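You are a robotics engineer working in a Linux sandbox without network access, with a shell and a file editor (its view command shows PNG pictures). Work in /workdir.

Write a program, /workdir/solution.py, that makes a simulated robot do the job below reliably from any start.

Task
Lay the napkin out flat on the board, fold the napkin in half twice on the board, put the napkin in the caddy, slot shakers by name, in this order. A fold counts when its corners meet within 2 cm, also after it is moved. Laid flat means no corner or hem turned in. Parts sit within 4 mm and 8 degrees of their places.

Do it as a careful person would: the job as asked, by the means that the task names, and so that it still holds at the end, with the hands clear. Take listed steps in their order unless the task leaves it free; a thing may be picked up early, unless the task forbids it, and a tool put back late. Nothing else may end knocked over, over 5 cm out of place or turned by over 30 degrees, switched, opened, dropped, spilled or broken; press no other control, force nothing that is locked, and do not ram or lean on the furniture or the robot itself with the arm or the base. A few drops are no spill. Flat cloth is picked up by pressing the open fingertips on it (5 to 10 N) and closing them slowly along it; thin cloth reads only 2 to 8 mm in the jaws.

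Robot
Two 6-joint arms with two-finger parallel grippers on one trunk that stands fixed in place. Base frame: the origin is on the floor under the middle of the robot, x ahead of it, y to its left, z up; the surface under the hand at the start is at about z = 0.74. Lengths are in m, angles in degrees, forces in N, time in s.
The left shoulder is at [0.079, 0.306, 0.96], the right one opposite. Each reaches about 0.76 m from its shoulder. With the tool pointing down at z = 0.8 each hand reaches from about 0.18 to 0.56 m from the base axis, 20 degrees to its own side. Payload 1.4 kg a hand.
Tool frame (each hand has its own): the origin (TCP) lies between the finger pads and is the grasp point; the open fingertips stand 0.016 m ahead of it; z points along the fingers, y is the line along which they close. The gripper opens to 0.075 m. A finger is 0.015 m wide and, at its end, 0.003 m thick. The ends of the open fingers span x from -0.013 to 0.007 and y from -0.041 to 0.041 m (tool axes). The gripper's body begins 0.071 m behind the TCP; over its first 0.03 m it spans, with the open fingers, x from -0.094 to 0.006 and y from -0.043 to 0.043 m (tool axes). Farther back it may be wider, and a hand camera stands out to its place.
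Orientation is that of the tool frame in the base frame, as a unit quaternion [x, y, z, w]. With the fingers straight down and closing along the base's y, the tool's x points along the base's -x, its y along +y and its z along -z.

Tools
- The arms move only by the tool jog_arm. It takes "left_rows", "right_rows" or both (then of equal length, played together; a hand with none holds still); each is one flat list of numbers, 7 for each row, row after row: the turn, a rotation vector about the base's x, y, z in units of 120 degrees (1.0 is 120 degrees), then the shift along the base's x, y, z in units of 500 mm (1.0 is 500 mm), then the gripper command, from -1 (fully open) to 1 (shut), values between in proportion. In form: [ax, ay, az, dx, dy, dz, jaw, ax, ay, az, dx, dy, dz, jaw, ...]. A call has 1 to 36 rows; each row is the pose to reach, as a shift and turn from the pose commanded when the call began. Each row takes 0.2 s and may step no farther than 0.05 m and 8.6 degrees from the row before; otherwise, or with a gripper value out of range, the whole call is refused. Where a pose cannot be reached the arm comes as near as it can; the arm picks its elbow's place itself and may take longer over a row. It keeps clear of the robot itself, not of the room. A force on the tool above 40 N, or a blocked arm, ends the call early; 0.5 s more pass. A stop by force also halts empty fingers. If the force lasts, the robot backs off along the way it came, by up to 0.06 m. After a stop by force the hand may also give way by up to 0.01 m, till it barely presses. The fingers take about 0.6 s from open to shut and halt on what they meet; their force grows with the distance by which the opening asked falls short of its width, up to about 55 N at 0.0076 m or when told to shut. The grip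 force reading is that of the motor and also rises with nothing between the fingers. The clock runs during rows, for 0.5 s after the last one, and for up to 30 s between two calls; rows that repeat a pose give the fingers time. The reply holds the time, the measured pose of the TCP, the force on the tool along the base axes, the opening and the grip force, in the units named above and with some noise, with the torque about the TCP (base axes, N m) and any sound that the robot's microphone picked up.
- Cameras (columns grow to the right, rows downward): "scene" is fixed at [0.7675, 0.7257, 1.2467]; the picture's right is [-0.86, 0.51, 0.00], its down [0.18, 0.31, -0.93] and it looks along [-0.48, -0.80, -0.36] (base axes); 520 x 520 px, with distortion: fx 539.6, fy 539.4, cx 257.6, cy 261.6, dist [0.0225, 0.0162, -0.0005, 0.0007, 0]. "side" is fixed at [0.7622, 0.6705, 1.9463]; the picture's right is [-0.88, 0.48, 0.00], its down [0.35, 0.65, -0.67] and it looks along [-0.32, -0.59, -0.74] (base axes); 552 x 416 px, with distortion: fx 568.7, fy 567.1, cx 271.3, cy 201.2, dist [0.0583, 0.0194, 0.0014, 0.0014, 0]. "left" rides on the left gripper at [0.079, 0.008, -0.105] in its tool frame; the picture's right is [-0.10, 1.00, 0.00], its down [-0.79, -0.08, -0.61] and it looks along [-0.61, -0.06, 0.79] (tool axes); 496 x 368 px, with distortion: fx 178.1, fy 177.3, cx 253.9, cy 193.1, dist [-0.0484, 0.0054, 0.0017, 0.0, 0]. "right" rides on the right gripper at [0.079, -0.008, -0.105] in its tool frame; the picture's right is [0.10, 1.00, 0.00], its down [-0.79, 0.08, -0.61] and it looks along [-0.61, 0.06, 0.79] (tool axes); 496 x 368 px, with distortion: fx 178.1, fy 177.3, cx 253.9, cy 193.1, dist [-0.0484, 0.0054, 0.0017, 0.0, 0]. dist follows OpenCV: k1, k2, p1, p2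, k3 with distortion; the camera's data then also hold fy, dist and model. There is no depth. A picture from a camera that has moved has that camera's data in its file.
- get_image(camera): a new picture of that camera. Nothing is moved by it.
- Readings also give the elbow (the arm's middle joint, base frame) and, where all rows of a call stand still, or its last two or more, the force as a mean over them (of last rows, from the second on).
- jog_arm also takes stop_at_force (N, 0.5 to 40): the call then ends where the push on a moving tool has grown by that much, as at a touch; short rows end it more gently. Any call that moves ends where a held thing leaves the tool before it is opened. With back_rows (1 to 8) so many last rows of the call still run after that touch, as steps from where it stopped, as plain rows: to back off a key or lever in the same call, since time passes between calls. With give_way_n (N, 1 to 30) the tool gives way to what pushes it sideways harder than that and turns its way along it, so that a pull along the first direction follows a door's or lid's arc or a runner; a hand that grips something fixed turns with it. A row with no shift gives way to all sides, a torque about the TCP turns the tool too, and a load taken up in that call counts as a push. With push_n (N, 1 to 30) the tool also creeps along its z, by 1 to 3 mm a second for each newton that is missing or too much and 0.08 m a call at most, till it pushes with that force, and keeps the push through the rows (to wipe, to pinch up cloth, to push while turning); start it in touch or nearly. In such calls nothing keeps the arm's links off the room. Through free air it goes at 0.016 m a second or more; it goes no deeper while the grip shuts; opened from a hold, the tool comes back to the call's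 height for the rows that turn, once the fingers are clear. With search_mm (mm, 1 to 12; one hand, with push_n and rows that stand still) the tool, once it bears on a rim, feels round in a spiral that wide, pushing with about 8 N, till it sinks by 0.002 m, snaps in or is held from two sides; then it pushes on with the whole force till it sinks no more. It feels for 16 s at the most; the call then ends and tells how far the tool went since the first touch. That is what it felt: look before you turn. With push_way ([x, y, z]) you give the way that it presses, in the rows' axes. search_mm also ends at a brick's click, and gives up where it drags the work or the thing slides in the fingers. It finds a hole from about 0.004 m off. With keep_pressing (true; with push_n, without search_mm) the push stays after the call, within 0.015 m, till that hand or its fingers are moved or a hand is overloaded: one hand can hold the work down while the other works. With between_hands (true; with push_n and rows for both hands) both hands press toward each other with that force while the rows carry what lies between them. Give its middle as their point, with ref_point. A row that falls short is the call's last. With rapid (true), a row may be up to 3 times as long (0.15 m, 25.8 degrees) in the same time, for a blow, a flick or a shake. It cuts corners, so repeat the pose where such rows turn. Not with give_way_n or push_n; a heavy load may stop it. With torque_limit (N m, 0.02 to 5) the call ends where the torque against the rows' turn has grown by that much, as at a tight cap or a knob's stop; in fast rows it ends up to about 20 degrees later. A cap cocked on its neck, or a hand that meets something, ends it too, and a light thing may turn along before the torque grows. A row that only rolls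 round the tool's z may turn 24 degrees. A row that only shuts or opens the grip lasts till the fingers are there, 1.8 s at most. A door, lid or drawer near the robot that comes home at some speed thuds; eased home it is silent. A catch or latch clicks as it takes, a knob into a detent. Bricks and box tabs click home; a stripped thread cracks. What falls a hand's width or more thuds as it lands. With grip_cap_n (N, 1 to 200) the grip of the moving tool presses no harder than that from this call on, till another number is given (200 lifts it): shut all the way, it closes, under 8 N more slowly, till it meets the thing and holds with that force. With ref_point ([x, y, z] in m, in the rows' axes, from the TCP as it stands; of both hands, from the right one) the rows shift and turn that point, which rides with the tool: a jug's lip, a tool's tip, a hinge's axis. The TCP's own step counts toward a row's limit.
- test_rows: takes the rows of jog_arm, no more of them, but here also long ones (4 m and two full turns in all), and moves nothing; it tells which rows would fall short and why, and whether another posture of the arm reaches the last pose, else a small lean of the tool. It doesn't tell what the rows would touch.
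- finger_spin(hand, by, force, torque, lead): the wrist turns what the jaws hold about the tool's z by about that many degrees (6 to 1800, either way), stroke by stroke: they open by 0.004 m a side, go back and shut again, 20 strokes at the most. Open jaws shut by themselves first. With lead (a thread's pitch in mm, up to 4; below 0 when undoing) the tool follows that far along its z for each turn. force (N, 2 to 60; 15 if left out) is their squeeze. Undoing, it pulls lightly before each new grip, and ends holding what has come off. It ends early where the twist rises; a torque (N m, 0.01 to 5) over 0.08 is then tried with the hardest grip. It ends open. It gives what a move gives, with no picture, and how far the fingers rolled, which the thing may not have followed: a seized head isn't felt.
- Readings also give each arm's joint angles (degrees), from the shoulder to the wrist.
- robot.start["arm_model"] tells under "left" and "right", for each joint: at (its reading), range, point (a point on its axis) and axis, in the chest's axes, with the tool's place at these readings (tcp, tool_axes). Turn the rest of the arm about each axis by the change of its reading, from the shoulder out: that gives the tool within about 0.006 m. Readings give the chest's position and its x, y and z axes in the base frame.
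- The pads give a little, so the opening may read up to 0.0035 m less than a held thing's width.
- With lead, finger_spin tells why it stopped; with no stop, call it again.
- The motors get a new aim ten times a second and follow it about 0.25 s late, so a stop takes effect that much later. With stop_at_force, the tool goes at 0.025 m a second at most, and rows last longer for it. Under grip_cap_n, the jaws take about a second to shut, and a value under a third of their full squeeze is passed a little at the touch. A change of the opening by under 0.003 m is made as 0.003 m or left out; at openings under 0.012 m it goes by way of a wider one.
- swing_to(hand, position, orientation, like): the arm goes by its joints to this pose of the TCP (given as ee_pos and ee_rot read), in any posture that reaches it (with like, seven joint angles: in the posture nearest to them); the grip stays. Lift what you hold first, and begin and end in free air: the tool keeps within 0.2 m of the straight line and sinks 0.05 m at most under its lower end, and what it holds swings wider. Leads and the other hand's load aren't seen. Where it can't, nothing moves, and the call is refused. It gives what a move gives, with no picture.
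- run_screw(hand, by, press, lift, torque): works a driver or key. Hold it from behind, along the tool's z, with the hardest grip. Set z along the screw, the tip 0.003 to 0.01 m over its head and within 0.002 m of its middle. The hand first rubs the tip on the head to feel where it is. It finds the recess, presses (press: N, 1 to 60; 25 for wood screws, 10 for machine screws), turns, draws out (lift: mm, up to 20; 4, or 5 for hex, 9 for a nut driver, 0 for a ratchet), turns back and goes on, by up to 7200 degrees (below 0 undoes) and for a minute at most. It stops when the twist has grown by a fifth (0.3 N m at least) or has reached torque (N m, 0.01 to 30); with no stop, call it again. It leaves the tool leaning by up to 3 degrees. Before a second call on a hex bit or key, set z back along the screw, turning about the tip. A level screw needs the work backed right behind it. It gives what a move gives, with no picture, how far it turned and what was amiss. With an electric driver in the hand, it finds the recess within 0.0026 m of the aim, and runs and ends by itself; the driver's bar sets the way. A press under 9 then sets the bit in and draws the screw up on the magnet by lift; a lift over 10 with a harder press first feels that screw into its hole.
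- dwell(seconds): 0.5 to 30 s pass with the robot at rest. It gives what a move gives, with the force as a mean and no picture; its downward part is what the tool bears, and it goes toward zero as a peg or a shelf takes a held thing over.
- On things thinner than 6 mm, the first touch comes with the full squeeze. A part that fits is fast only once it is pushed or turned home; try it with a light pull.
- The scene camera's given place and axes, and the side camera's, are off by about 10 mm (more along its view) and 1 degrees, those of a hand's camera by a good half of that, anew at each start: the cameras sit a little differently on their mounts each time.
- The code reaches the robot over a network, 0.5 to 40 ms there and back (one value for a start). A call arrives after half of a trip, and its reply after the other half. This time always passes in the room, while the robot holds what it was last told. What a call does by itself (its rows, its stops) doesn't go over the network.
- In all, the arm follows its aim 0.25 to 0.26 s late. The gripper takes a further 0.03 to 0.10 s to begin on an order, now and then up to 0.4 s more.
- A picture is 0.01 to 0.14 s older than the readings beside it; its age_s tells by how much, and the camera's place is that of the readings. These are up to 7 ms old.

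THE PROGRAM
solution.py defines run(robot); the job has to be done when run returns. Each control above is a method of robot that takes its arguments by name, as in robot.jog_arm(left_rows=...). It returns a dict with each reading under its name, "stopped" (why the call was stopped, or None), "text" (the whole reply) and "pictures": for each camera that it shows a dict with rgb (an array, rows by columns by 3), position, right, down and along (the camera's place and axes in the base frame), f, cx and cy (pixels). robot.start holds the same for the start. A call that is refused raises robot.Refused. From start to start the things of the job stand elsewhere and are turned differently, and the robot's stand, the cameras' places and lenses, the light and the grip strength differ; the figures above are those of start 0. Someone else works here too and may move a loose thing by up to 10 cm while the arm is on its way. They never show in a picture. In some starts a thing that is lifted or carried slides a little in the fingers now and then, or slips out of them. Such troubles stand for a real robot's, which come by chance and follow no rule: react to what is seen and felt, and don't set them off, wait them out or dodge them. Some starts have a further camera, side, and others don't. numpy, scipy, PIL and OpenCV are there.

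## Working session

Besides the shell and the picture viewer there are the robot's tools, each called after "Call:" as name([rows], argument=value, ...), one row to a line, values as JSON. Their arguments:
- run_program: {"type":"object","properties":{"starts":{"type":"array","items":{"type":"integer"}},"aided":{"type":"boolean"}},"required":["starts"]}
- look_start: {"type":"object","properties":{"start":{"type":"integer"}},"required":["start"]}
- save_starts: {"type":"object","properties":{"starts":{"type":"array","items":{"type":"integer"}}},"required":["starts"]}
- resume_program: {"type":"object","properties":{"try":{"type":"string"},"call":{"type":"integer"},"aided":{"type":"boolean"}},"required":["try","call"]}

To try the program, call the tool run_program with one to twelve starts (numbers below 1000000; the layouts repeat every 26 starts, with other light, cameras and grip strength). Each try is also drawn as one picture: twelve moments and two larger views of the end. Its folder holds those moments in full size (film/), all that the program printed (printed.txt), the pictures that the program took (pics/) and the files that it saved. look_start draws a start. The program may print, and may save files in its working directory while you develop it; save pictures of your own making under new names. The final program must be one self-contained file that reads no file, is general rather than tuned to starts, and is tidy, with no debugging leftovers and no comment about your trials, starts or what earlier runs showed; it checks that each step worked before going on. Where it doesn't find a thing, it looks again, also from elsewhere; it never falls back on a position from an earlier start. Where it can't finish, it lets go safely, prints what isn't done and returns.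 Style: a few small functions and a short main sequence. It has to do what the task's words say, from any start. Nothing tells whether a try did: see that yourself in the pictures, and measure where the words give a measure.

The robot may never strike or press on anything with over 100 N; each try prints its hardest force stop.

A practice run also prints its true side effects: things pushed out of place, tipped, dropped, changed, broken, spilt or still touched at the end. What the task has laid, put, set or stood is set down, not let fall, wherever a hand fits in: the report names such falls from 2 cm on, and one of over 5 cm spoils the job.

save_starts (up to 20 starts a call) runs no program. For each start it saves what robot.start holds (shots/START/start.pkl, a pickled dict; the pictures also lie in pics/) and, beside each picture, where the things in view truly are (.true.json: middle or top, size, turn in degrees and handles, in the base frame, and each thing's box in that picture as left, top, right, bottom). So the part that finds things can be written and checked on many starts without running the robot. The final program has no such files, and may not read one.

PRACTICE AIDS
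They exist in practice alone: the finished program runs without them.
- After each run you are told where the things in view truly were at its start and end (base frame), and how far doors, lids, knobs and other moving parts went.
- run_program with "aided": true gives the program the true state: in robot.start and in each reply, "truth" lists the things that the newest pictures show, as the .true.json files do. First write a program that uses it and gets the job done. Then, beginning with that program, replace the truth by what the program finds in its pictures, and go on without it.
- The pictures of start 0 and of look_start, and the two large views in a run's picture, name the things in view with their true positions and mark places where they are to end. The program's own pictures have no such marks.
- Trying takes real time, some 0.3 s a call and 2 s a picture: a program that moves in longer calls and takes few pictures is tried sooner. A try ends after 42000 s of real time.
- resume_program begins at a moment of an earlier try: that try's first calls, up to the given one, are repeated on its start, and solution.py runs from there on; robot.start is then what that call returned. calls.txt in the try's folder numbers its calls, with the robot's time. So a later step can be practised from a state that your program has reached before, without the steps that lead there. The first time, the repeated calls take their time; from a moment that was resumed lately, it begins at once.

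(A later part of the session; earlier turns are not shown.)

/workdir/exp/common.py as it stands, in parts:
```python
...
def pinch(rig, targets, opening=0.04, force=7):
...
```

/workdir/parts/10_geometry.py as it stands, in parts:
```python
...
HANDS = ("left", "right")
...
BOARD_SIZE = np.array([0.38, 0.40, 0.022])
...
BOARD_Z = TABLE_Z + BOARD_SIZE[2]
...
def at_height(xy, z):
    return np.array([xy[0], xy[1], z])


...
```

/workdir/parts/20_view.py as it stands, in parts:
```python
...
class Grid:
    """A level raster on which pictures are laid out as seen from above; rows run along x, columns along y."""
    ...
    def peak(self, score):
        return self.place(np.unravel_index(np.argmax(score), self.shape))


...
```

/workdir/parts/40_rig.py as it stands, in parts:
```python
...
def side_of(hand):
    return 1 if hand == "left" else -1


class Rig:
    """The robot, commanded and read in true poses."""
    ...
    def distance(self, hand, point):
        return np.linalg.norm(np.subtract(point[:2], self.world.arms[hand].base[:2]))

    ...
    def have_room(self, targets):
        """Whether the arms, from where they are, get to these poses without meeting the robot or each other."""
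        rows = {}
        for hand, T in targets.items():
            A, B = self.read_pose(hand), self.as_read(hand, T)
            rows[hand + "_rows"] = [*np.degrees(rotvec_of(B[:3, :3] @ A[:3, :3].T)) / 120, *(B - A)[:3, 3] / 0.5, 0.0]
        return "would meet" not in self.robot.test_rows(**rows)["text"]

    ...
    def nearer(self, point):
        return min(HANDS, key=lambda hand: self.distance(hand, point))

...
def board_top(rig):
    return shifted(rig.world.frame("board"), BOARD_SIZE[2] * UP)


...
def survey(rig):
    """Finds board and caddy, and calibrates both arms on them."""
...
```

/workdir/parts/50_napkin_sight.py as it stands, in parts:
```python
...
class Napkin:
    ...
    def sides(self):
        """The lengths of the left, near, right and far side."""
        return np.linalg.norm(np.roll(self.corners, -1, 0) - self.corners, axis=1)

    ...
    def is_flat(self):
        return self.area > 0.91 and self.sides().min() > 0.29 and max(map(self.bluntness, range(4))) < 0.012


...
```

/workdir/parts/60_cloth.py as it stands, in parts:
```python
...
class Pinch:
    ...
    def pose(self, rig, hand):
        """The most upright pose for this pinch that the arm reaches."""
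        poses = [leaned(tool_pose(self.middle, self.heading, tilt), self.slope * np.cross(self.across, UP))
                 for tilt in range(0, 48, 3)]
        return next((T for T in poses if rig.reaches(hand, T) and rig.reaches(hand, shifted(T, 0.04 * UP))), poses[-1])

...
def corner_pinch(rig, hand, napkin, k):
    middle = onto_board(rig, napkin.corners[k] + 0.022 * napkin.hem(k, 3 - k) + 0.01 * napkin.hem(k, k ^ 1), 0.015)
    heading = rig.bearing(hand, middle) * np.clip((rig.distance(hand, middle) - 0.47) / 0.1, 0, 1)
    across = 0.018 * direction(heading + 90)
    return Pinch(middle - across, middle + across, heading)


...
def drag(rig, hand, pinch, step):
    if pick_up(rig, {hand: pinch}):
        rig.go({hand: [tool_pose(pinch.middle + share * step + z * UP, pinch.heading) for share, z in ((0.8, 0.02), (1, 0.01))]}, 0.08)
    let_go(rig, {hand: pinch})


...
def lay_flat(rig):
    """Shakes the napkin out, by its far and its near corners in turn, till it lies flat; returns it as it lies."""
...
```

```bash
cd /workdir && cat parts/60_cloth.py; cat exp/base.py exp/wrap.py exp/p2.py dev/debug.py build.sh last.sh
```

```text
# ---------------------------------------------------------------- handling the napkin

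PRESS = {"push_n": 7, "push_way": [0, 0, -1]}
ROUNDS = 6


class Pinch:
    """Two places for the open fingertips; `share` is how much of the way between them the first finger goes."""

    def __init__(self, first, second, facing, share=0.5):
        self.middle, self.across = (first + second) / 2, unit((second - first) * [1, 1, 0])
        self.bite, self.slope = np.linalg.norm(second - first), np.arcsin(unit(second - first)[2])
        self.heading = facing + wrap(heading_of(self.across) + 90 - facing, 180)
        self.drift = (share - 0.5) * self.across

    def pose(self, rig, hand):
        """The most upright pose for this pinch that the arm reaches."""
        poses = [leaned(tool_pose(self.middle, self.heading, tilt), self.slope * np.cross(self.across, UP))
                 for tilt in range(0, 48, 3)]
        return next((T for T in poses if rig.reaches(hand, T) and rig.reaches(hand, shifted(T, 0.04 * UP))), poses[-1])

    def rows(self, openings):
        """Rows in which the jaws go through these openings while the fingers keep to their shares."""
        return [(np.r_[self.drift * (openings[0] - opening), 0, 0, 0], opening) for opening in openings[1:]]


def hem_pinch(hem, outward, depth, facing):
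    """One finger holds the cloth down; the other, on the bare board, pushes all layers of the hem up to it."""
    return Pinch(hem - depth * outward + 0.004 * UP, hem + 0.012 * outward, facing, share=0)


def corner_pinch(rig, hand, napkin, k):
    middle = onto_board(rig, napkin.corners[k] + 0.022 * napkin.hem(k, 3 - k) + 0.01 * napkin.hem(k, k ^ 1), 0.015)
    heading = rig.bearing(hand, middle) * np.clip((rig.distance(hand, middle) - 0.47) / 0.1, 0, 1)
    across = 0.018 * direction(heading + 90)
    return Pinch(middle - across, middle + across, heading)


def pick_up(rig, pinches):
    """Presses the fingertips on the cloth and closes them; returns whether every hand holds some."""
    board = board_top(rig)
    poses = {hand: pinch.pose(rig, hand) for hand, pinch in pinches.items()}
    rig.openings.update({hand: pinch.bite for hand, pinch in pinches.items()})
    if rig.travel({hand: shifted(T, 0.05 * UP) for hand, T in poses.items()}):
        return False
    views = [rig.look(hand) for hand in pinches]
    above = {hand: shifted(board_top(rig) @ np.linalg.inv(board) @ T, 0.013 * UP) for hand, T in poses.items()}
    if rig.go(above, 0.1):
        return False
    rig.settle(above)
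    rig.grip({hand: pinch.bite for hand, pinch in pinches.items()}, rows=7, **PRESS)
    steps = np.r_[np.linspace(1, 0, int(max(pinch.bite for pinch in pinches.values()) / 0.0042) + 1), 0, 0, 0]
    if rig.jog({hand: pinch.rows(pinch.bite * steps) for hand, pinch in pinches.items()}, **PRESS):
        rig.grip(dict.fromkeys(pinches, 0.0), rows=3)
    rig.rise(pinches, BOARD_Z + 0.024, 0.05)
    return holds_cloth(rig, pinches)


def holds_cloth(rig, hands):
    return all(0.0006 < rig.gap(hand) < 0.01 for hand in hands)


def let_go(rig, pinches):
    """Brings what the hands still hold down to the board, opens the jaws the way they closed and lifts them away."""
    high = [hand for hand in pinches if holds_cloth(rig, [hand]) and rig.tip(hand)[2] > BOARD_Z + 0.02]
    if high:
        rig.go({hand: tool_pose(onto_board(rig, rig.tip(hand), 0.03) + 0.012 * UP, pinches[hand].heading) for hand in high}, 0.1)
    shut = {hand: pinch for hand, pinch in pinches.items() if rig.openings[hand] == 0}
    if shut:
        rig.jog({hand: pinch.rows(np.r_[0, np.linspace(0.013, pinch.bite, 5), pinch.bite]) for hand, pinch in shut.items()})
    rig.rise(pinches, CLEAR_Z, 0.1)


def carry_between(rig, place, path, width, headings, speed=0.1):
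    """Carries an edge of the cloth, `width` long, between both hands along a path in the frame `place`."""
    stopped = rig.go({hand: [tool_pose(apply(place, point + side_of(hand) * width / 2 * LEFT), headings[hand])
                             for point in np.array(path)] for hand in HANDS}, speed)
    return not stopped and holds_cloth(rig, HANDS)


def onto_board(rig, point, margin):
    """The nearest point of the board's top that keeps this margin to its edges."""
    board, play = board_top(rig), BOARD_SIZE[:2] / 2 - margin
    return apply(board, [*np.clip(apply(np.linalg.inv(board), at_height(point, BOARD_Z))[:2], -play, play), 0])


def place_on_board(rig, size, wished):
    """The frame of the place nearest to `wished` where a cloth of this size lies well on the board."""
    return pose(onto_board(rig, wished, np.divide(size, 2) + 0.016), board_top(rig)[:3, :3])


def drag(rig, hand, pinch, step):
    if pick_up(rig, {hand: pinch}):
        rig.go({hand: [tool_pose(pinch.middle + share * step + z * UP, pinch.heading) for share, z in ((0.8, 0.02), (1, 0.01))]}, 0.08)
    let_go(rig, {hand: pinch})


def step_into_reach(rig, napkin, pair):
    """How the napkin has to slide on the board so that both hands get at their corners with ease."""
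    def excess(steps, limit):
        return sum(np.maximum(np.linalg.norm(napkin.corners[k, :2] + steps - rig.world.arms[hand].base[:2], axis=-1) - limit, 0) ** 2
                   for hand, k in pair.items())

    grid, outline = Grid((0, 0), (0.4, 0.4), 0.01), napkin.outline[:, :2] - board_top(rig)[:2, 3]
    room = BOARD_SIZE[:2] / 2 + [0, 0.025]
    overhang = np.maximum(np.maximum(-room - outline.min(0) - grid.xy, outline.max(0) + grid.xy - room), 0)
    step = grid.peak(-excess(grid.xy, 0.57) - 3 * (overhang ** 2).sum(-1) - 0.03 * (grid.xy ** 2).sum(-1))
    return at_height(step, 0) * (excess(0, 0.62) > 0)


def draw_nearer(rig, napkin, step):
    hand = rig.nearer(napkin.middle)
    across = 0.025 * direction(rig.bearing(hand, napkin.middle) + 90)
    drag(rig, hand, Pinch(napkin.middle - across, napkin.middle + across, rig.bearing(hand, napkin.middle)), step)


def draw_apart(rig, pinches):
    """Slides that corner outward which has more of the board beside it."""
    hand = min(HANDS, key=lambda hand: side_of(hand) * (pinches[hand].middle - board_top(rig)[:3, 3])[1])
    drag(rig, hand, pinches[hand], 0.06 * side_of(hand) * LEFT)


def shake_out(rig, pinches, way):
    """Lifts the napkin clear by two corners and lays it down, drawing it away from the robot (way 1) or toward it (-1)."""
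    held = pick_up(rig, pinches)
    if held:
        place, top = place_on_board(rig, NAPKIN_SIDE, (0.38, 0)), NAPKIN_SIDE + 0.005
        if way > 0:
            place[0, 3] = max(place[0, 3], 0.425)
        width, headings = NAPKIN_SIDE - 0.076, dict.fromkeys(HANDS, heading_of(place[:3, 0]))
        if carry_between(rig, place, [(0, 0, top), (-0.18 * way, 0, top)], width, headings, 0.12):
            path = [(-0.16, top - 0.045), (-0.09, top - 0.105), (0.06, 0.065), (0.147, 0.035), (0.137, 0.012)]
            carry_between(rig, place, [(way * x, 0, z) for x, z in path], width, headings)
        for hand, pinch in pinches.items():
            pinch.drift = 0.5 * -side_of(hand) * place[:3, 1]
    let_go(rig, pinches)
    return held


def lay_flat(rig):
    """Shakes the napkin out, by its far and its near corners in turn, till it lies flat; returns it as it lies."""
    way = 1
    for _ in range(ROUNDS):
        napkin = see_napkin(rig)
        if napkin.is_flat() and (way > 0 or lies_on_board(rig, napkin)):
            return napkin
        pair = {"left": 0, "right": 3} if way > 0 else {"left": 1, "right": 2}
        pinches = {hand: corner_pinch(rig, hand, napkin, k) for hand, k in pair.items()}
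        step = step_into_reach(rig, napkin, pair)
        if np.linalg.norm(step) > 0.035 and napkin.area < 0.7:
            draw_nearer(rig, napkin, step)
        elif (np.linalg.norm(pinches["left"].middle - pinches["right"].middle) < 0.135
              or not rig.have_room({hand: pinch.pose(rig, hand) for hand, pinch in pinches.items()})):
            draw_apart(rig, pinches)
        else:
            way = -way if shake_out(rig, pinches, way) else way
    raise Unfinished("the napkin does not lie flat")


def lies_on_board(rig, napkin):
    return all(np.linalg.norm(onto_board(rig, corner, 0.006) - corner) < 1e-4 for corner in napkin.corners)


def folding_hand(rig):
    return "left" if board_top(rig)[1, 3] > 0.02 else "right"


def fold_lengthwise(rig, middles):
    """Lifts the flat napkin by the middles of its side hems, so that it hangs in half, and lays it down so."""
    along = unit(middles["left"] - middles["right"])
    across = 0.018 * np.cross(along, UP)
    pinches = {}
    for hand, middle in middles.items():
        point = middle - 0.016 * side_of(hand) * along
        pinches[hand] = Pinch(point - across, point + across, -90 * side_of(hand))
    if pick_up(rig, pinches):
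        place = place_on_board(rig, (NAPKIN_SIDE / 2 + 0.01, NAPKIN_SIDE), (0.41, 0.15 * side_of(folding_hand(rig))))
        width = np.linalg.norm(rig.tip("left") - rig.tip("right"))
        rig.rise(HANDS, BOARD_Z + 0.17, 0.1)
        path = [(0.13, 0, 0.17), (0.11, 0, 0.14), (0.03, 0, 0.085), (-0.04, 0, 0.025), (-0.07, 0, 0.008)]
        carry_between(rig, place, path, width, {hand: heading_of(-side_of(hand) * place[:3, 1]) for hand in HANDS})
    let_go(rig, pinches)


def fold_across(rig, right_end, left_end):
    """Turns the right end of the strip over onto its left end, like the page of a book."""
    hand, outward, depth = folding_hand(rig), unit(right_end - left_end), 0.045
    pinch = hem_pinch(right_end, outward, depth, 0)
    if pick_up(rig, {hand: pinch}):
        middle, radius = (right_end + left_end) / 2, np.linalg.norm(right_end - left_end) / 2 - depth
        arc = [middle + radius * np.cos(angle) * outward + (0.015 + 0.9 * radius * np.sin(angle)) * UP
               for angle in np.linspace(0, np.pi, 9)[1:]]
        rig.go({hand: [tool_pose(point, pinch.heading) for point in arc]}, 0.1)
    rig.grip({hand: FULL_OPENING}, rows=4)
    rig.rise([hand], CLEAR_Z, 0.1)


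def slide_into_caddy(rig, closed_corner, open_corner):
    """Draws the folded napkin by its closed corner over the rim of the caddy, low, so that it keeps its folds."""
    hand = "right" if rig.distance("right", closed_corner) < 0.57 else "left"
    pinch = hem_pinch(closed_corner, unit(closed_corner - open_corner), 0.035, -45)
    if pick_up(rig, {hand: pinch}):
        path = [(0.06, 0.12, 0.049), (0.02, 0.02, 0.034), (-0.08, -0.08, 0.01)]
        rig.go({hand: [tool_pose(at_height(rig.tip(hand), 0.79), pinch.heading)] +
                [tool_pose(point, heading) for point, heading in zip(apply(compartment(rig), path), (-20, -35, -45))]}, 0.08)
    rig.grip({hand: 0.05}, rows=4)
    rig.rise([hand], CLEAR_Z, 0.1)
X, Y = np.eye(3)[:2]
START = int(os.getcwd().split("start")[-1].split("_")[0]) if "start" in os.getcwd() else 0
def state(rig, tag, cams=()):
    for c in cams or ("scene",):
        im = SPY[0].get_image(camera=c)["pictures"][c]["rgb"]
        if cams: cv2.imwrite("s%03d_%s_%s.png" % (SPY[0].n, tag, c), im[..., ::-1])
    C = truth("napkin", "own_corners"); B = truth("board", "top")
    d = lambda i, j: int(round(1000 * np.linalg.norm(C[i] - C[j])))
    log("@" + tag, ((C - B) * 1000).round().astype(int).tolist(), "sides", [d(0, 1), d(1, 2), d(2, 3), d(3, 0)], "diag", [d(0, 2), d(1, 3)],
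        "open", truth("napkin", "lies_open"), "top", int(1000 * (truth("napkin", "top_z") - BOARD_Z)))
    return C
def resumed(robot, run, k):
    import glob
    return restore(robot, sorted(glob.glob("/workdir/runs/%s_start%d/cp*.pkl" % (run, START)))[k], START)[0]
def variant():
    L = open("/workdir/tmp/queue.txt").read().split("\n"); open("/workdir/tmp/queue.txt", "w").write("\n".join(L[1:]))
    log("variant", L[0]); return eval("dict(" + L[0] + ")")
def spread(C):
    return int(1000 * max(np.linalg.norm(a - b) for a in C for b in C))

def truth_now(rig):
    SPY[0].get_image(camera="scene"); return truth("napkin", "own_corners")
AID = [True]
def note(rig, tag, views, napkin=None, point=None):
    C = None
    if SPY[0].truth:
        C = truth("napkin", "own_corners"); B = board_top(rig)[:3, 3]
        err = [int(1000 * np.linalg.norm((C - p)[:, :2], axis=1).min()) for p in napkin.corners] if napkin else None
        log("@" + tag, ((C - B) * 1000).round().astype(int).tolist(), "open", truth("napkin", "lies_open"), "err", err)
    if napkin: log("  seen area %.2f" % napkin.area, "sides", (napkin.sides() * 1000).astype(int), "blunt", [int(1000 * napkin.bluntness(k)) for k in range(4)])
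    pickle.dump(dict(views=[dict(v.__dict__, rgb=v.rgb.astype(np.float16), free=v.free.astype(np.uint8)) for v in views], state=rig.world.state, C=C, open=truth("napkin", "lies_open") if C is not None else 0), open("k%03d_%s.pkl" % (SPY[0].n, tag), "wb"))
    z = BOARD_Z if point is None else point[2]
    g = Grid(board_top(rig)[:3, 3] if point is None else point, (0.44, 0.44) if point is None else (0.3, 0.3), 0.001); P = [g.picture(v, z + 0.002) for v in views]
    w = [s * (1e-6 + np.exp(-np.linalg.norm(g.xy - v.place[:2] - [0.05, 0], axis=-1) / 0.01 + 20)) for (c, s), v in zip(P, views)]
    im = np.clip(sum(c * k[..., None] for (c, s), k in zip(P, w)) / (sum(w)[..., None] + 1e-12), 0, 255).astype(np.uint8)[..., ::-1].copy()
    for c in [] if C is None else C: cv2.circle(im, tuple(int(k) for k in g.cell(c)[::-1]), 4, (0, 255, 0), 1)
    for c in napkin.corners if napkin else []: cv2.circle(im, tuple(int(k) for k in g.cell(c)[::-1]), 2, (255, 255, 0), -1)
    cv2.imwrite("s%03d_%s.png" % (SPY[0].n, tag), im[::-1, ::-1]); checkpoint(rig)
TAG = ["start"]
_nob = napkin_on_board
def napkin_on_board(rig, views):
    n = _nob(rig, views); RIG[:] = [rig]; note(rig, TAG[0], views, n); return n
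_pick_up = pick_up
def pick_up(rig, pinches, *a, **k):
    ok = _pick_up(rig, pinches, *a, **k)
    log("pick", ok, [(h[0], "t%d" % round(np.degrees(np.arccos(-p.pose(rig, h)[2, 2]))), ((rig.tip(h) - p.middle - p.drift * p.bite)[:2] * 1000).round().astype(int).tolist(), rig.gap(h)) for h, p in pinches.items()])
    return ok
def tagged(name):
    f = globals()[name]
    def g(*a, **k):
        TAG[0] = name; return f(*a, **k)
    globals()[name] = g
for name in ("draw_nearer", "draw_apart", "shake_out", "fold_lengthwise", "fold_across", "slide_into_caddy"): tagged(name)
def experiment(robot):
    rig = Rig(robot); survey(rig)
    b = [t for t in SPY[0].boards if "yaw" in t][0]
    log("board off", ((board_top(rig)[:2, 3] - b.get("top", b.get("centre"))[:2]) * 1000).round(), "yaw %.1f" % (heading_of(board_top(rig)[:3, 0]) - b["yaw"] - 90))
    n = lay_flat(rig); c = n.corners
    fold_lengthwise(rig, {"left": (c[0] + c[1]) / 2, "right": (c[2] + c[3]) / 2}); see_napkin(rig)


# ---- development only
import pickle, os, time, sys, traceback
np.set_printoptions(suppress=True, linewidth=200, precision=3)
class Spy:
    def __init__(s, robot):
        s.r, s.start, s.Refused, s.n = robot, robot.start, robot.Refused, 0
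        s.truth = robot.start.get("truth"); s.calls = []; s.t = 0; s.boards = [t for t in s.truth or [] if t["name"] == "board"]
    def __getattr__(s, name):
        def call(**kw):
            r = getattr(s.r, name)(**kw); s.n += 1; s.t = r.get("t", s.t)
            if r.get("truth"): s.truth = r["truth"]
            s.boards = s.boards or [t for t in s.truth or [] if t["name"] == "board"]
            if r.get("stopped"): log("STOPPED", r["stopped"])
            for k in r:
                if "out of reach" in k or "short" in k: log(k, r[k])
            s.calls.append((name, kw, {k: v for k, v in r.items() if k != "pictures"}))
            return r
        return call
SPY = [None]
def log(*a):
    with open("log.txt", "a") as f: print("[%d %.0fs]" % (SPY[0].n, SPY[0].t), *a, file=f)
def truth(name, key="centre"):
    v = np.array([t[key] for t in SPY[0].truth if t["name"] == name and key in t][0])
    if RIG and key in ("centre", "top", "own_corners", "corners"):
        b = [t for t in SPY[0].boards if "yaw" in t][0]
        v = apply(RIG[0].world.frame("board") @ np.linalg.inv(pose([*b.get("top", b.get("centre"))[:2], TABLE_Z], turn(np.radians(b["yaw"] + 90) * UP))), v)
    return v
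RIG = []
def snap(tag, cams=("scene",)):
    for c in cams:
        if c in ("side",) and c not in SIDE: continue
        im = SPY[0].get_image(camera=c)["pictures"][c]["rgb"]
        cv2.imwrite("s%03d_%s_%s.png" % (SPY[0].n, tag, c), im[..., ::-1])
    t = [t for t in SPY[0].truth or [] if t["name"] == "napkin"]
    if t: log("snap", tag, t[0]["own_corners"], {k: v for k, v in t[0].items() if k not in ("own_corners", "corners", "name")})
SIDE = ["side"]
def keep(tag, obj):
    pickle.dump(obj.__dict__ if isinstance(obj, View) else obj, open("k%03d_%s.pkl" % (SPY[0].n, tag), "wb"))
def checkpoint(rig, **extra):
    pickle.dump(({k: v for k, v in rig.__dict__.items() if k not in ("robot", "world")}, rig.world.state, rig.world.covariance, extra), open("cp%03d.pkl" % SPY[0].n, "wb"))
    log("checkpoint")
def restore(robot, path, start):
    class R0: pass
    r0 = R0(); r0.start = pickle.load(open("/workdir/shots/%d/start.pkl" % start, "rb"))
    rig = Rig(r0); d, rig.world.state, rig.world.covariance, extra = pickle.load(open(path, "rb"))
    rig.__dict__.update(d); rig.robot = robot
    RIG[:] = [rig]
    if 'left_ee_pos' in robot.start: rig.reading = robot.start
    return rig, extra
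def run(robot):
    SPY[0] = Spy(robot)
    try: experiment(SPY[0])
    except Exception: log(traceback.format_exc())
    finally: pickle.dump(SPY[0].calls, open("calls.pkl", "wb"))
#!/bin/bash
# usage: build.sh [experiment file]; without one, builds the plain program
cd /workdir
if [ -n "$1" ]; then cat parts/*.py dev/debug.py "$@" > solution.py; else cat parts/*.py > solution.py; fi
python3 -m py_compile solution.py && wc -l solution.py
#!/bin/bash
# usage: [K=runs] last.sh pattern cols width
cd /workdir; ns=$(ls runs | cut -d_ -f1 | uniq | tail -${K:-1}); g=""
for n in $ns; do g="$g,${n}_*"; for d in runs/${n}_*; do echo "== $d"; grep -v "^  File\|^    \|Traceback\|checkpoint\|board'\|fingers True${X:+\|$X}" $d/log.txt | cut -c1-${W:-200}; done; done; [ -n "$1" ] && python3 tmp/crop.py "${g:1}" "$1" ${2:-5} ${3:-360}
```

```bash
cd /workdir && python3 - <<'E'
import re
p='parts/60_cloth.py'; s=open(p).read()
a=s.index('def step_into_reach'); b=s.index('def shake_out')
s=s[:a]+'''def draw_corner(rig, napkin, owner, k):
    """Slides a corner to where the hand that is to hold it gets at it, with room for the other hand beside it."""
    grid, corner, mate = Grid(board_top(rig)[:3, 3], BOARD_SIZE - 0.05, 0.005), napkin.corners[k], napkin.corners[3 - k]
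    reach, span, step = (np.linalg.norm(grid.xy - point[:2], axis=-1) for point in (rig.world.arms[owner].base, mate, corner))
    faults = reach - 0.6, span - 0.26, 0.21 - side_of(owner) * (grid.xy[..., 1] - mate[1])
    goal = at_height(grid.peak(-(np.maximum(faults, 0) ** 2).sum(0) - 0.05 * step ** 2), BOARD_Z)
    hand = rig.nearer(corner)
    drag(rig, hand, corner_pinch(rig, hand, napkin, k), goal - corner)


'''+s[b:]
a=s.index('        step = step_into_reach'); b=s.index('        else:\n            way = -way')
s=s[:a]+'''        hand = max(HANDS, key=lambda hand: rig.distance(hand, pinches[hand].middle))
        if rig.distance(hand, pinches[hand].middle) > 0.645 and napkin.area < 0.8:
            draw_corner(rig, napkin, hand, pair[hand])
        elif (np.linalg.norm(pinches["left"].middle - pinches["right"].middle) < 0.135
              or not rig.have_room({hand: pinch.pose(rig, hand) for hand, pinch in pinches.items()})):
            hand = min(HANDS, key=lambda hand: side_of(hand) * (pinches[hand].middle - board_top(rig)[:3, 3])[1])
            draw_corner(rig, napkin, hand, pair[hand])
'''+s[b:]
open(p,'w').write(s)
p='parts/50_napkin_sight.py'; s=open(p).read()
s=s.replace("self.sides().min() > 0.29 and max(map(self.bluntness, range(4))) < 0.012","self.sides().min() > 0.287 and max(map(self.bluntness, range(4))) < 0.016")
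open(p,'w').write(s)
E
sed -i 's/"draw_nearer", "draw_apart"/"draw_corner"/' exp/wrap.py
cat > exp/p2.py <<'E'
def experiment(robot):
    rig = Rig(robot); survey(rig)
    n = lay_flat(rig)
E
./build.sh exp/base.py exp/wrap.py exp/p2.py
```

```text
1060 solution.py
```

Call:
run_program(starts=[12,5,2,14,11,13], aided=true)

```text
start 12: the program ran to its end; ended at 227 s after 119 calls; force stops 0; side effects: none; picture: runs/057_start12/film.png
truly, at the start (base frame, m): napkin middle [0.54, -0.223, 0.775], its own corners [[0.684, -0.269, 0.776], [0.621, -0.086, 0.763], [0.422, -0.236, 0.763], [0.463, -0.364, 0.763]], 44% lying open; board top [0.509, -0.205, 0.762], turned -90.0 degrees; caddy top [0.453, -0.57, 0.746], turned -90.0 degrees; cheese shaker middle [0.634, 0.085, 0.788], turned 60.0 degrees; chili shaker middle [0.331, 0.137, 0.778], turned -65.0 degrees; basil shaker middle [0.643, 0.159, 0.788], turned -4.0 degrees; garlic shaker middle [0.459, 0.07, 0.788], turned 27.0 degrees; fennel shaker middle [0.48, 0.173, 0.788], turned 136.0 degrees; board middle [0.509, -0.205, 0.751], turned -90.0 degrees; shaker stand middle [0.537, 0.142, 0.753], turned -86.0 degrees
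truly, at the end (base frame, m): napkin middle [0.54, -0.208, 0.768], its own corners [[0.596, -0.047, 0.768], [0.407, -0.052, 0.763], [0.454, -0.349, 0.763], [0.603, -0.353, 0.773]], 68% lying open; board top [0.509, -0.205, 0.762], turned -90.0 degrees; caddy top [0.453, -0.57, 0.746], turned -90.0 degrees; cheese shaker middle [0.634, 0.085, 0.788], turned 60.0 degrees; chili shaker middle [0.331, 0.137, 0.778], turned -65.0 degrees; basil shaker middle [0.644, 0.159, 0.788], turned -4.0 degrees; garlic shaker middle [0.459, 0.07, 0.788], turned 27.0 degrees; fennel shaker middle [0.48, 0.173, 0.788], turned 136.0 degrees; board middle [0.509, -0.205, 0.751], turned -90.0 degrees; shaker stand middle [0.537, 0.142, 0.753], turned -86.0 degrees; caddy middle [0.489, -0.57, 0.755], turned -90.0 degrees

start 5: the program ran to its end; ended at 158 s after 83 calls; force stops 0; side effects: none; picture: runs/057_start5/film.png
truly, at the start (base frame, m): napkin middle [0.366, 0.384, 0.776], its own corners [[0.508, 0.328, 0.775], [0.465, 0.517, 0.763], [0.239, 0.374, 0.763], [0.28, 0.25, 0.763]], 43% lying open; board top [0.359, 0.344, 0.762], turned -87.0 degrees; caddy top [0.303, -0.02, 0.746], turned -90.0 degrees; cheese shaker middle [0.437, 0.629, 0.788], turned -135.0 degrees; chili shaker middle [0.246, 0.72, 0.788], turned -86.0 degrees; basil shaker middle [0.443, 0.71, 0.788], turned 69.0 degrees; garlic shaker middle [0.234, 0.647, 0.788], turned -176.0 degrees; fennel shaker middle [0.312, 0.719, 0.788], turned 149.0 degrees; caddy middle [0.339, -0.02, 0.755], turned -90.0 degrees; board middle [0.359, 0.344, 0.751], turned -87.0 degrees; shaker stand middle [0.344, 0.686, 0.753], turned -86.0 degrees
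truly, at the end (base frame, m): napkin middle [0.362, 0.314, 0.764], its own corners [[0.522, 0.152, 0.763], [0.521, 0.468, 0.763], [0.204, 0.463, 0.763], [0.218, 0.167, 0.77]], 97% lying open; board top [0.359, 0.344, 0.762], turned -87.0 degrees; caddy top [0.303, -0.02, 0.746], turned -90.0 degrees; cheese shaker middle [0.437, 0.629, 0.788], turned -135.0 degrees; chili shaker middle [0.246, 0.72, 0.788], turned -86.0 degrees; basil shaker middle [0.443, 0.71, 0.788], turned 69.0 degrees; garlic shaker middle [0.234, 0.647, 0.788], turned -176.0 degrees; fennel shaker middle [0.312, 0.719, 0.788], turned 149.0 degrees; board middle [0.359, 0.344, 0.751], turned -87.0 degrees; shaker stand middle [0.344, 0.686, 0.753], turned -86.0 degrees; caddy middle [0.339, -0.02, 0.755], turned -90.0 degrees

start 2: the program ran to its end; ended at 213 s after 115 calls; force stops 0; side effects: none; picture: runs/057_start2/film.png
truly, at the start (base frame, m): napkin middle [0.481, 0.127, 0.775], its own corners [[0.637, 0.095, 0.763], [0.554, 0.27, 0.763], [0.365, 0.101, 0.765], [0.424, -0.023, 0.763]], 45% lying open; board top [0.515, 0.082, 0.762], turned -90.0 degrees; caddy top [0.453, -0.27, 0.746], turned -90.0 degrees; cheese shaker middle [0.625, 0.342, 0.788], turned 95.0 degrees; chili shaker middle [0.319, 0.401, 0.778], turned -155.0 degrees; basil shaker middle [0.598, 0.429, 0.788], turned 10.0 degrees; garlic shaker middle [0.419, 0.372, 0.788], turned -5.0 degrees; fennel shaker middle [0.486, 0.45, 0.788], turned 114.0 degrees; board middle [0.515, 0.082, 0.751], turned -90.0 degrees; caddy middle [0.489, -0.27, 0.755], turned -90.0 degrees; shaker stand middle [0.518, 0.405, 0.753], turned -88.0 degrees
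truly, at the end (base frame, m): napkin middle [0.498, 0.061, 0.763], its own corners [[0.657, -0.097, 0.765], [0.661, 0.209, 0.763], [0.344, 0.221, 0.763], [0.35, -0.093, 0.763]], 98% lying open; board top [0.515, 0.082, 0.762], turned -90.0 degrees; caddy top [0.453, -0.27, 0.746], turned -90.0 degrees; cheese shaker middle [0.625, 0.342, 0.788], turned 95.0 degrees; chili shaker middle [0.319, 0.401, 0.778], turned -155.0 degrees; basil shaker middle [0.598, 0.429, 0.788], turned 10.0 degrees; garlic shaker middle [0.419, 0.372, 0.788], turned -5.0 degrees; fennel shaker middle [0.486, 0.45, 0.788], turned 114.0 degrees; board middle [0.515, 0.082, 0.751], turned -90.0 degrees; caddy middle [0.489, -0.27, 0.755], turned -90.0 degrees; shaker stand middle [0.518, 0.405, 0.753], turned -88.0 degrees

start 14: the program ran to its end; ended at 204 s after 114 calls; force stops 0; side effects: none; picture: runs/057_start14/film.png
truly, at the start (base frame, m): napkin middle [0.396, 0.222, 0.775], its own corners [[0.543, 0.162, 0.776], [0.494, 0.35, 0.763], [0.271, 0.222, 0.763], [0.297, 0.1, 0.763]], 44% lying open; board top [0.402, 0.197, 0.762], turned -89.0 degrees; caddy top [0.353, -0.17, 0.746], turned -90.0 degrees; cheese shaker middle [0.458, 0.458, 0.788], turned -66.0 degrees; chili shaker middle [0.266, 0.518, 0.788], turned 17.0 degrees; basil shaker middle [0.473, 0.543, 0.788], turned -91.0 degrees; garlic shaker middle [0.326, 0.467, 0.788], turned -91.0 degrees; fennel shaker middle [0.408, 0.574, 0.788], turned -41.0 degrees; caddy middle [0.389, -0.17, 0.755], turned -90.0 degrees; board middle [0.402, 0.197, 0.751], turned -89.0 degrees; shaker stand middle [0.397, 0.505, 0.753], turned -91.0 degrees
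truly, at the end (base frame, m): napkin middle [0.428, 0.178, 0.764], its own corners [[0.589, 0.033, 0.763], [0.579, 0.317, 0.763], [0.276, 0.337, 0.763], [0.278, 0.025, 0.763]], 93% lying open; board top [0.402, 0.197, 0.762], turned -89.0 degrees; caddy top [0.353, -0.17, 0.746], turned -90.0 degrees; cheese shaker middle [0.458, 0.458, 0.788], turned -66.0 degrees; chili shaker middle [0.266, 0.518, 0.788], turned 17.0 degrees; basil shaker middle [0.473, 0.543, 0.788], turned -91.0 degrees; garlic shaker middle [0.326, 0.467, 0.788], turned -91.0 degrees; fennel shaker middle [0.408, 0.574, 0.788], turned -41.0 degrees; board middle [0.402, 0.197, 0.751], turned -89.0 degrees; caddy middle [0.389, -0.17, 0.755], turned -90.0 degrees; shaker stand middle [0.397, 0.505, 0.753], turned -91.0 degrees

start 11: the program ran to its end; ended at 241 s after 122 calls; force stops 0; side effects: none; picture: runs/057_start11/film.png
truly, at the start (base frame, m): napkin middle [0.53, -0.154, 0.775], its own corners [[0.679, -0.209, 0.777], [0.632, -0.024, 0.763], [0.412, -0.16, 0.763], [0.441, -0.286, 0.763]], 44% lying open; board top [0.504, -0.099, 0.762], turned -93.0 degrees; caddy top [0.453, -0.47, 0.746], turned -90.0 degrees; cheese shaker middle [0.649, 0.159, 0.778], turned -107.0 degrees; chili shaker middle [0.396, 0.263, 0.788], turned -92.0 degrees; basil shaker middle [0.622, 0.279, 0.778], turned 14.0 degrees; garlic shaker middle [0.418, 0.155, 0.788], turned 117.0 degrees; fennel shaker middle [0.547, 0.232, 0.788], turned -118.0 degrees; board middle [0.504, -0.099, 0.751], turned -93.0 degrees; shaker stand middle [0.462, 0.216, 0.753], turned -88.0 degrees; caddy middle [0.489, -0.47, 0.755], turned -90.0 degrees
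truly, at the end (base frame, m): napkin middle [0.498, -0.087, 0.765], its own corners [[0.588, -0.225, 0.767], [0.65, 0.071, 0.77], [0.333, 0.058, 0.763], [0.392, -0.212, 0.768]], 91% lying open; board top [0.504, -0.099, 0.762], turned -93.0 degrees; caddy top [0.453, -0.47, 0.746], turned -90.0 degrees; cheese shaker middle [0.649, 0.159, 0.778], turned -107.0 degrees; chili shaker middle [0.396, 0.263, 0.788], turned -92.0 degrees; basil shaker middle [0.622, 0.279, 0.778], turned 14.0 degrees; garlic shaker middle [0.418, 0.155, 0.788], turned 117.0 degrees; fennel shaker middle [0.547, 0.232, 0.788], turned -118.0 degrees; board middle [0.504, -0.099, 0.751], turned -93.0 degrees; shaker stand middle [0.462, 0.216, 0.753], turned -88.0 degrees; caddy middle [0.489, -0.47, 0.755], turned -90.0 degrees

start 13: the program ran to its end; ended at 86 s after 53 calls; force stops 0; side effects: none; picture: runs/057_start13/film.png
truly, at the start (base frame, m): napkin middle [0.485, -0.249, 0.775], its own corners [[0.631, -0.287, 0.775], [0.559, -0.107, 0.763], [0.364, -0.266, 0.763], [0.414, -0.395, 0.763]], 45% lying open; board top [0.44, -0.26, 0.762], turned -90.0 degrees; caddy top [0.403, -0.62, 0.746], turned -90.0 degrees; cheese shaker middle [0.613, 0.032, 0.778], turned -3.0 degrees; chili shaker middle [0.294, 0.038, 0.788], turned -175.0 degrees; basil shaker middle [0.501, 0.108, 0.788], turned -110.0 degrees; garlic shaker middle [0.396, 0.016, 0.788], turned -109.0 degrees; fennel shaker middle [0.419, 0.124, 0.788], turned -2.0 degrees; board middle [0.44, -0.26, 0.751], turned -90.0 degrees; shaker stand middle [0.421, 0.095, 0.753], turned -81.0 degrees
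truly, at the end (base frame, m): napkin middle [0.44, -0.233, 0.763], its own corners [[0.595, -0.392, 0.763], [0.575, -0.084, 0.766], [0.292, -0.075, 0.763], [0.287, -0.386, 0.763]], 96% lying open; board top [0.44, -0.26, 0.762], turned -90.0 degrees; caddy top [0.403, -0.62, 0.746], turned -90.0 degrees; cheese shaker middle [0.613, 0.032, 0.778], turned -3.0 degrees; chili shaker middle [0.294, 0.038, 0.788], turned -175.0 degrees; basil shaker middle [0.501, 0.108, 0.788], turned -110.0 degrees; garlic shaker middle [0.397, 0.012, 0.788], turned -113.0 degrees; fennel shaker middle [0.419, 0.124, 0.788], turned -2.0 degrees; board middle [0.44, -0.26, 0.751], turned -90.0 degrees; caddy middle [0.439, -0.62, 0.755], turned -90.0 degrees; shaker stand middle [0.421, 0.095, 0.753], turned -81.0 degrees
```

```bash
cd /workdir && W=170 ./last.sh 's*' 7 270
```

```text
== runs/057_start11
[17 22s] @start [[174, -112, 15], [129, 74, 1], [-93, -60, 1], [-65, -186, 1]] open 0.44 err [4, 23, 4, 3]
[17 22s]   seen area 0.44 sides [261 154 255 188] blunt [-3, -57, 12, 7]
[26 38s] pick True [('r', 't33', [31, 15], 0.0022)]
[34 54s] @draw_corner [[182, -115, 14], [46, 96, 1], [-93, -60, 1], [-65, -186, 1]] open 0.49 err [19, 24, 4, 9]
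[34 54s]   seen area 0.49 sides [216 153 264 226] blunt [-5, -67, 10, 7]
[42 70s] pick True [('l', 't36', [23, -17], 0.0017), ('r', 't36', [29, 3], 0.0019)]
[51 92s] @shake_out [[140, -111, 1], [153, 172, 1], [-163, 169, 1], [-109, -100, 1]] open 0.89 err [5, 3, 26, 1]
[51 92s]   seen area 0.87 sides [312 275 275 276] blunt [3, 6, 2, 3]
[61 110s] pick True [('l', 't0', [0, -3], 0.0019), ('r', 't0', [2, 0], 0.0017)]
[69 130s] @shake_out [[42, -147, 1], [156, 136, 1], [-159, 176, 1], [-134, -101, 1]] open 0.88 err [2, 2, 31, 45]
[69 130s]   seen area 0.87 sides [312 271 259 297] blunt [-3, 0, 1, 0]
[80 150s] pick True [('l', 't45', [29, -16], 0.0024), ('r', 't15', [11, 4], 0.0034)]
[88 170s] @shake_out [[81, -120, 4], [134, 159, 2], [-171, 161, 1], [-109, -107, 3]] open 0.87 err [18, 2, 25, 44]
[88 170s]   seen area 0.87 sides [291 279 258 291] blunt [15, 3, -10, -1]
[99 189s] pick True [('l', 't0', [3, -6], 0.0019), ('r', 't0', [0, 2], 0.0022)]
[107 209s] @shake_out [[57, -136, 2], [147, 137, 6], [-166, 167, 1], [-130, -99, 10]] open 0.92 err [4, 3, 46, 46]
[107 209s]   seen area 0.91 sides [315 249 282 296] blunt [7, 2, 1, 5]
[118 226s] pick True [('l', 't45', [25, -15], 0.0017), ('r', 't18', [14, 5], 0.0019)]
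<run_path>.Unfinished: the napkin does not lie flat

== runs/057_start12
[17 22s] @start [[173, -69, 14], [116, 115, 1], [-88, -28, 1], [-51, -157, 1]] open 0.44 err [3, 17, 11, 9]
[17 22s]   seen area 0.44 sides [255 159 253 190] blunt [0, -230, 0, -1]
[26 36s] pick True [('r', 't30', [26, 11], 0.0018)]
[34 47s] @draw_corner [[190, -36, 15], [-26, 120, 1], [-83, -34, 1], [-49, -158, 1]] open 0.51 err [97, 52, 12, 8]
[34 47s]   seen area 0.50 sides [193 193 274 183] blunt [-3, -5, -1, 19]
[40 67s] pick True [('r', 't24', [26, 7], 0.0021)]
[48 76s] @draw_corner [[193, 70, 13], [-60, 157, 1], [-80, -35, 4], [11, -168, 1]] open 0.62 err [11, 25, 30, 2]
[48 76s]   seen area 0.60 sides [239 223 169 302] blunt [14, 18, 7, 6]
[55 92s] pick True [('r', 't42', [35, 7], 0.002)]
[63 103s] @draw_corner [[-33, 75, 7], [-156, 203, 1], [-85, -49, 3], [59, -75, 1]] open 0.45 err [94, 7, 67, 1]
[63 103s]   seen area 0.43 sides [121 322 136 261] blunt [24, 5, -35, 8]
[74 119s] pick True [('l', 't21', [14, -12], 0.002), ('r', 't9', [5, 0], 0.0017)]
[83 142s] @shake_out [[98, 111, 1], [22, 113, 2], [-143, -14, 1], [140, -128, 1]] open 0.65 err [74, 76, 4, 3]
[83 142s]   seen area 0.66 sides [174 228 297 283] blunt [6, 4, 2, -3]
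[94 166s] pick True [('l', 't24', [18, -24], 0.0023), ('r', 't0', [3, 4], 0.0022)]
[95 170s] left hand out of reach, approached as far as the arm can row 16 (row 16: the arm can't take that pose from this posture; short by 0.009 m and 2.0 degrees)
[103 184s] @shake_out [[9, 201, 1], [-1, 109, 35], [-34, -42, 15], [7, -45, 1]] open 0.24 err [61, 27, 6, 66]
[103 184s]   seen area 0.24 sides [ 88 233  99 220] blunt [13, 0, -3, 15]
[114 210s] pick True [('l', 't36', [4, -2], 0.0012), ('r', 't15', [13, 3], 0.0022)]
<run_path>.Unfinished: the napkin does not lie flat

== runs/057_start13
[17 23s] @start [[191, -29, 13], [121, 151, 1], [-76, -5, 1], [-28, -135, 1]] open 0.45 err [4, 18, 3, 11]
[17 23s]   seen area 0.43 sides [253 156 250 177] blunt [-3, -32, -1, 0]
[25 38s] pick True [('r', 't12', [5, 3], 0.0018)]
[33 48s] @draw_corner [[193, -29, 12], [65, 176, 1], [-75, -5, 1], [-28, -135, 2]] open 0.48 err [7, 19, 2, 11]
[33 48s]   seen area 0.45 sides [231 155 250 224] blunt [8, -30, -4, 0]
[44 64s] pick True [('l', 't36', [20, -19], 0.0014), ('r', 't18', [16, -1], 0.0018)]
[53 86s] @shake_out [[154, -134, 1], [137, 175, 4], [-146, 187, 1], [-154, -124, 1]] open 0.96 err [17, 3, 1, 0]
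[53 86s]   seen area 0.94 sides [298 307 306 311] blunt [-1, 2, 5, 6]
== runs/057_start14
[17 24s] @start [[141, -35, 14], [92, 153, 1], [-131, 25, 1], [-105, -97, 1]] open 0.44 err [3, 20, 13, 5]
[17 24s]   seen area 0.42 sides [255 156 263 192] blunt [-4, -27, 2, 4]
[26 41s] pick True [('l', 't6', [6, -2], 0.0017)]
[34 55s] @draw_corner [[82, -88, 1], [92, 154, 1], [-131, 25, 1], [-105, -97, 1]] open 0.45 err [3, 20, 14, 94]
[34 55s]   seen area 0.43 sides [256 157 260 166] blunt [-3, -26, 3, -15]
[40 66s] pick True [('l', 't3', [1, 3], 0.0017)]
[48 76s] @draw_corner [[20, -112, 1], [138, 100, 1], [-131, 25, 1], [-105, -97, 1]] open 0.45 err [3, 22, 13, 87]
[48 76s]   seen area 0.43 sides [281 159 201 162] blunt [1, -11, 6, -14]
[54 85s] pick True [('l', 't0', [1, 3], 0.0014)]
[62 94s] @draw_corner [[11, -147, 1], [160, 33, 1], [-123, 33, 1], [-110, -93, 1]] open 0.46 err [4, 23, 18, 24]
[62 94s]   seen area 0.44 sides [286 167 147 209] blunt [2, -5, 10, -8]
[72 108s] STOPPED stopped in row 7 (right hand): the held thing left the tool; the commanded pose is now the measured one
[74 111s] pick True [('l', 't6', [-1, -2], 0.0017), ('r', 't15', [4, 6], 0.0017)]
[82 132s] @shake_out [[219, -202, -14], [211, 73, -1], [-101, 109, 1], [-86, -203, 1]] open 0.91 err [10, 2, 8, 26]
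[82 132s]   seen area 0.85 sides [300 302 284 257] blunt [7, 4, 4, -6]
[92 150s] pick True [('l', 't0', [0, -3], 0.002), ('r', 't0', [0, 15], 0.002)]
[100 170s] @shake_out [[150, -194, 3], [141, 96, 1], [-177, 114, 1], [-145, -147, 1]] open 0.91 err [3, 5, 26, 2]
[100 170s]   seen area 0.90 sides [309 283 306 285] blunt [1, 6, -12, 0]
[110 189s] pick True [('l', 't0', [2, 2], 0.002), ('r', 't24', [17, 14], 0.002)]
<run_path>.Unfinished: the napkin does not lie flat

== runs/057_start2
[17 23s] @start [[122, 13, 1], [38, 188, 1], [-150, 19, 3], [-91, -105, 1]] open 0.45 err [2, 21, 14, 4]
[17 23s]   seen area 0.44 sides [258 165 255 187] blunt [-3, -17, 1, 4]
[26 36s] pick True [('l', 't27', [20, -9], 0.0015)]
[34 52s] @draw_corner [[26, -48, 10], [40, 188, 1], [-150, 19, 3], [-89, -105, 1]] open 0.45 err [2, 22, 13, 105]
[34 52s]   seen area 0.44 sides [259 168 240 171] blunt [-3, -14, 3, 0]
[43 65s] pick False [('l', 't21', [14, -8], 0.0002)]
[50 74s] @draw_corner [[41, -60, 9], [40, 189, 1], [-150, 18, 3], [-89, -105, 1]] open 0.47 err [2, 23, 13, 102]
[50 74s]   seen area 0.45 sides [260 168 239 173] blunt [-3, -10, 3, -1]
[59 90s] pick True [('l', 't24', [23, -9], 0.0019)]
[67 105s] @draw_corner [[-11, -95, 18], [83, 145, 1], [-149, 18, 3], [-76, -111, 1]] open 0.46 err [4, 65, 27, 13]
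[67 105s]   seen area 0.45 sides [225 196 105 255] blunt [0, -12, 15, 3]
[75 123s] pick True [('l', 't15', [11, -3], 0.0017), ('r', 't21', [17, 14], 0.0015)]
[84 145s] @shake_out [[175, -191, 1], [153, 111, 1], [-166, 105, 1], [-137, -206, 0]] open 0.96 err [3, 3, 9, 3]
[84 145s]   seen area 0.94 sides [314 299 312 299] blunt [7, 4, 2, -1]
[92 161s] pick True [('l', 't0', [1, -2], 0.0017), ('r', 't0', [-1, 6], 0.0017)]
[100 181s] @shake_out [[140, -195, 1], [146, 119, 1], [-172, 130, 1], [-145, -164, 1]] open 0.97 err [3, 7, 23, 2]
[100 181s]   seen area 0.95 sides [308 283 311 312] blunt [6, 3, -4, 0]
[111 198s] pick True [('l', 't27', [24, -10], 0.0017), ('r', 't33', [26, 16], 0.0017)]
<run_path>.Unfinished: the napkin does not lie flat

== runs/057_start5
[17 26s] @start [[148, -21, 13], [112, 169, 1], [-119, 34, 1], [-82, -91, 1]] open 0.43 err [3, 5, 5, 6]
[17 26s]   seen area 0.41 sides [258 134 252 189] blunt [-2, 0, 9, 5]
[23 37s] pick True [('l', 't0', [1, 1], 0.0018)]
[31 53s] @draw_corner [[-4, -112, 1], [141, 122, 1], [-120, 27, 1], [-83, -95, 1]] open 0.48 err [3, 131, 12, 87]
[31 53s]   seen area 0.46 sides [179 229 167 196] blunt [0, 4, 6, -10]
[37 66s] pick True [('l', 't0', [-2, 3], 0.0014)]
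[44 75s] @draw_corner [[-47, -134, 1], [153, 20, 1], [-112, 36, 1], [-92, -113, 1]] open 0.48 err [2, 122, 33, 4]
[44 75s]   seen area 0.46 sides [190 156 175 245] blunt [1, 6, -24, -8]
[55 97s] pick True [('l', 't0', [0, 2], 0.0017), ('r', 't27', [13, 23], 0.0079)]
[64 120s] @shake_out [[207, -167, -8], [229, 124, -21], [-77, 128, 1], [-45, -186, 1]] open 0.87 err [24, 4, 3, 30]
[64 120s]   seen area 0.79 sides [279 312 262 251] blunt [10, 3, 4, -5]
[75 136s] pick True [('l', 't0', [-4, -4], 0.0017), ('r', 't18', [9, 21], 0.0017)]
[83 158s] @shake_out [[157, -197, 1], [166, 119, 1], [-151, 124, 1], [-147, -172, 8]] open 0.97 err [4, 4, 4, 7]
[83 158s]   seen area 0.93 sides [310 296 302 306] blunt [2, 3, -12, 8]
```

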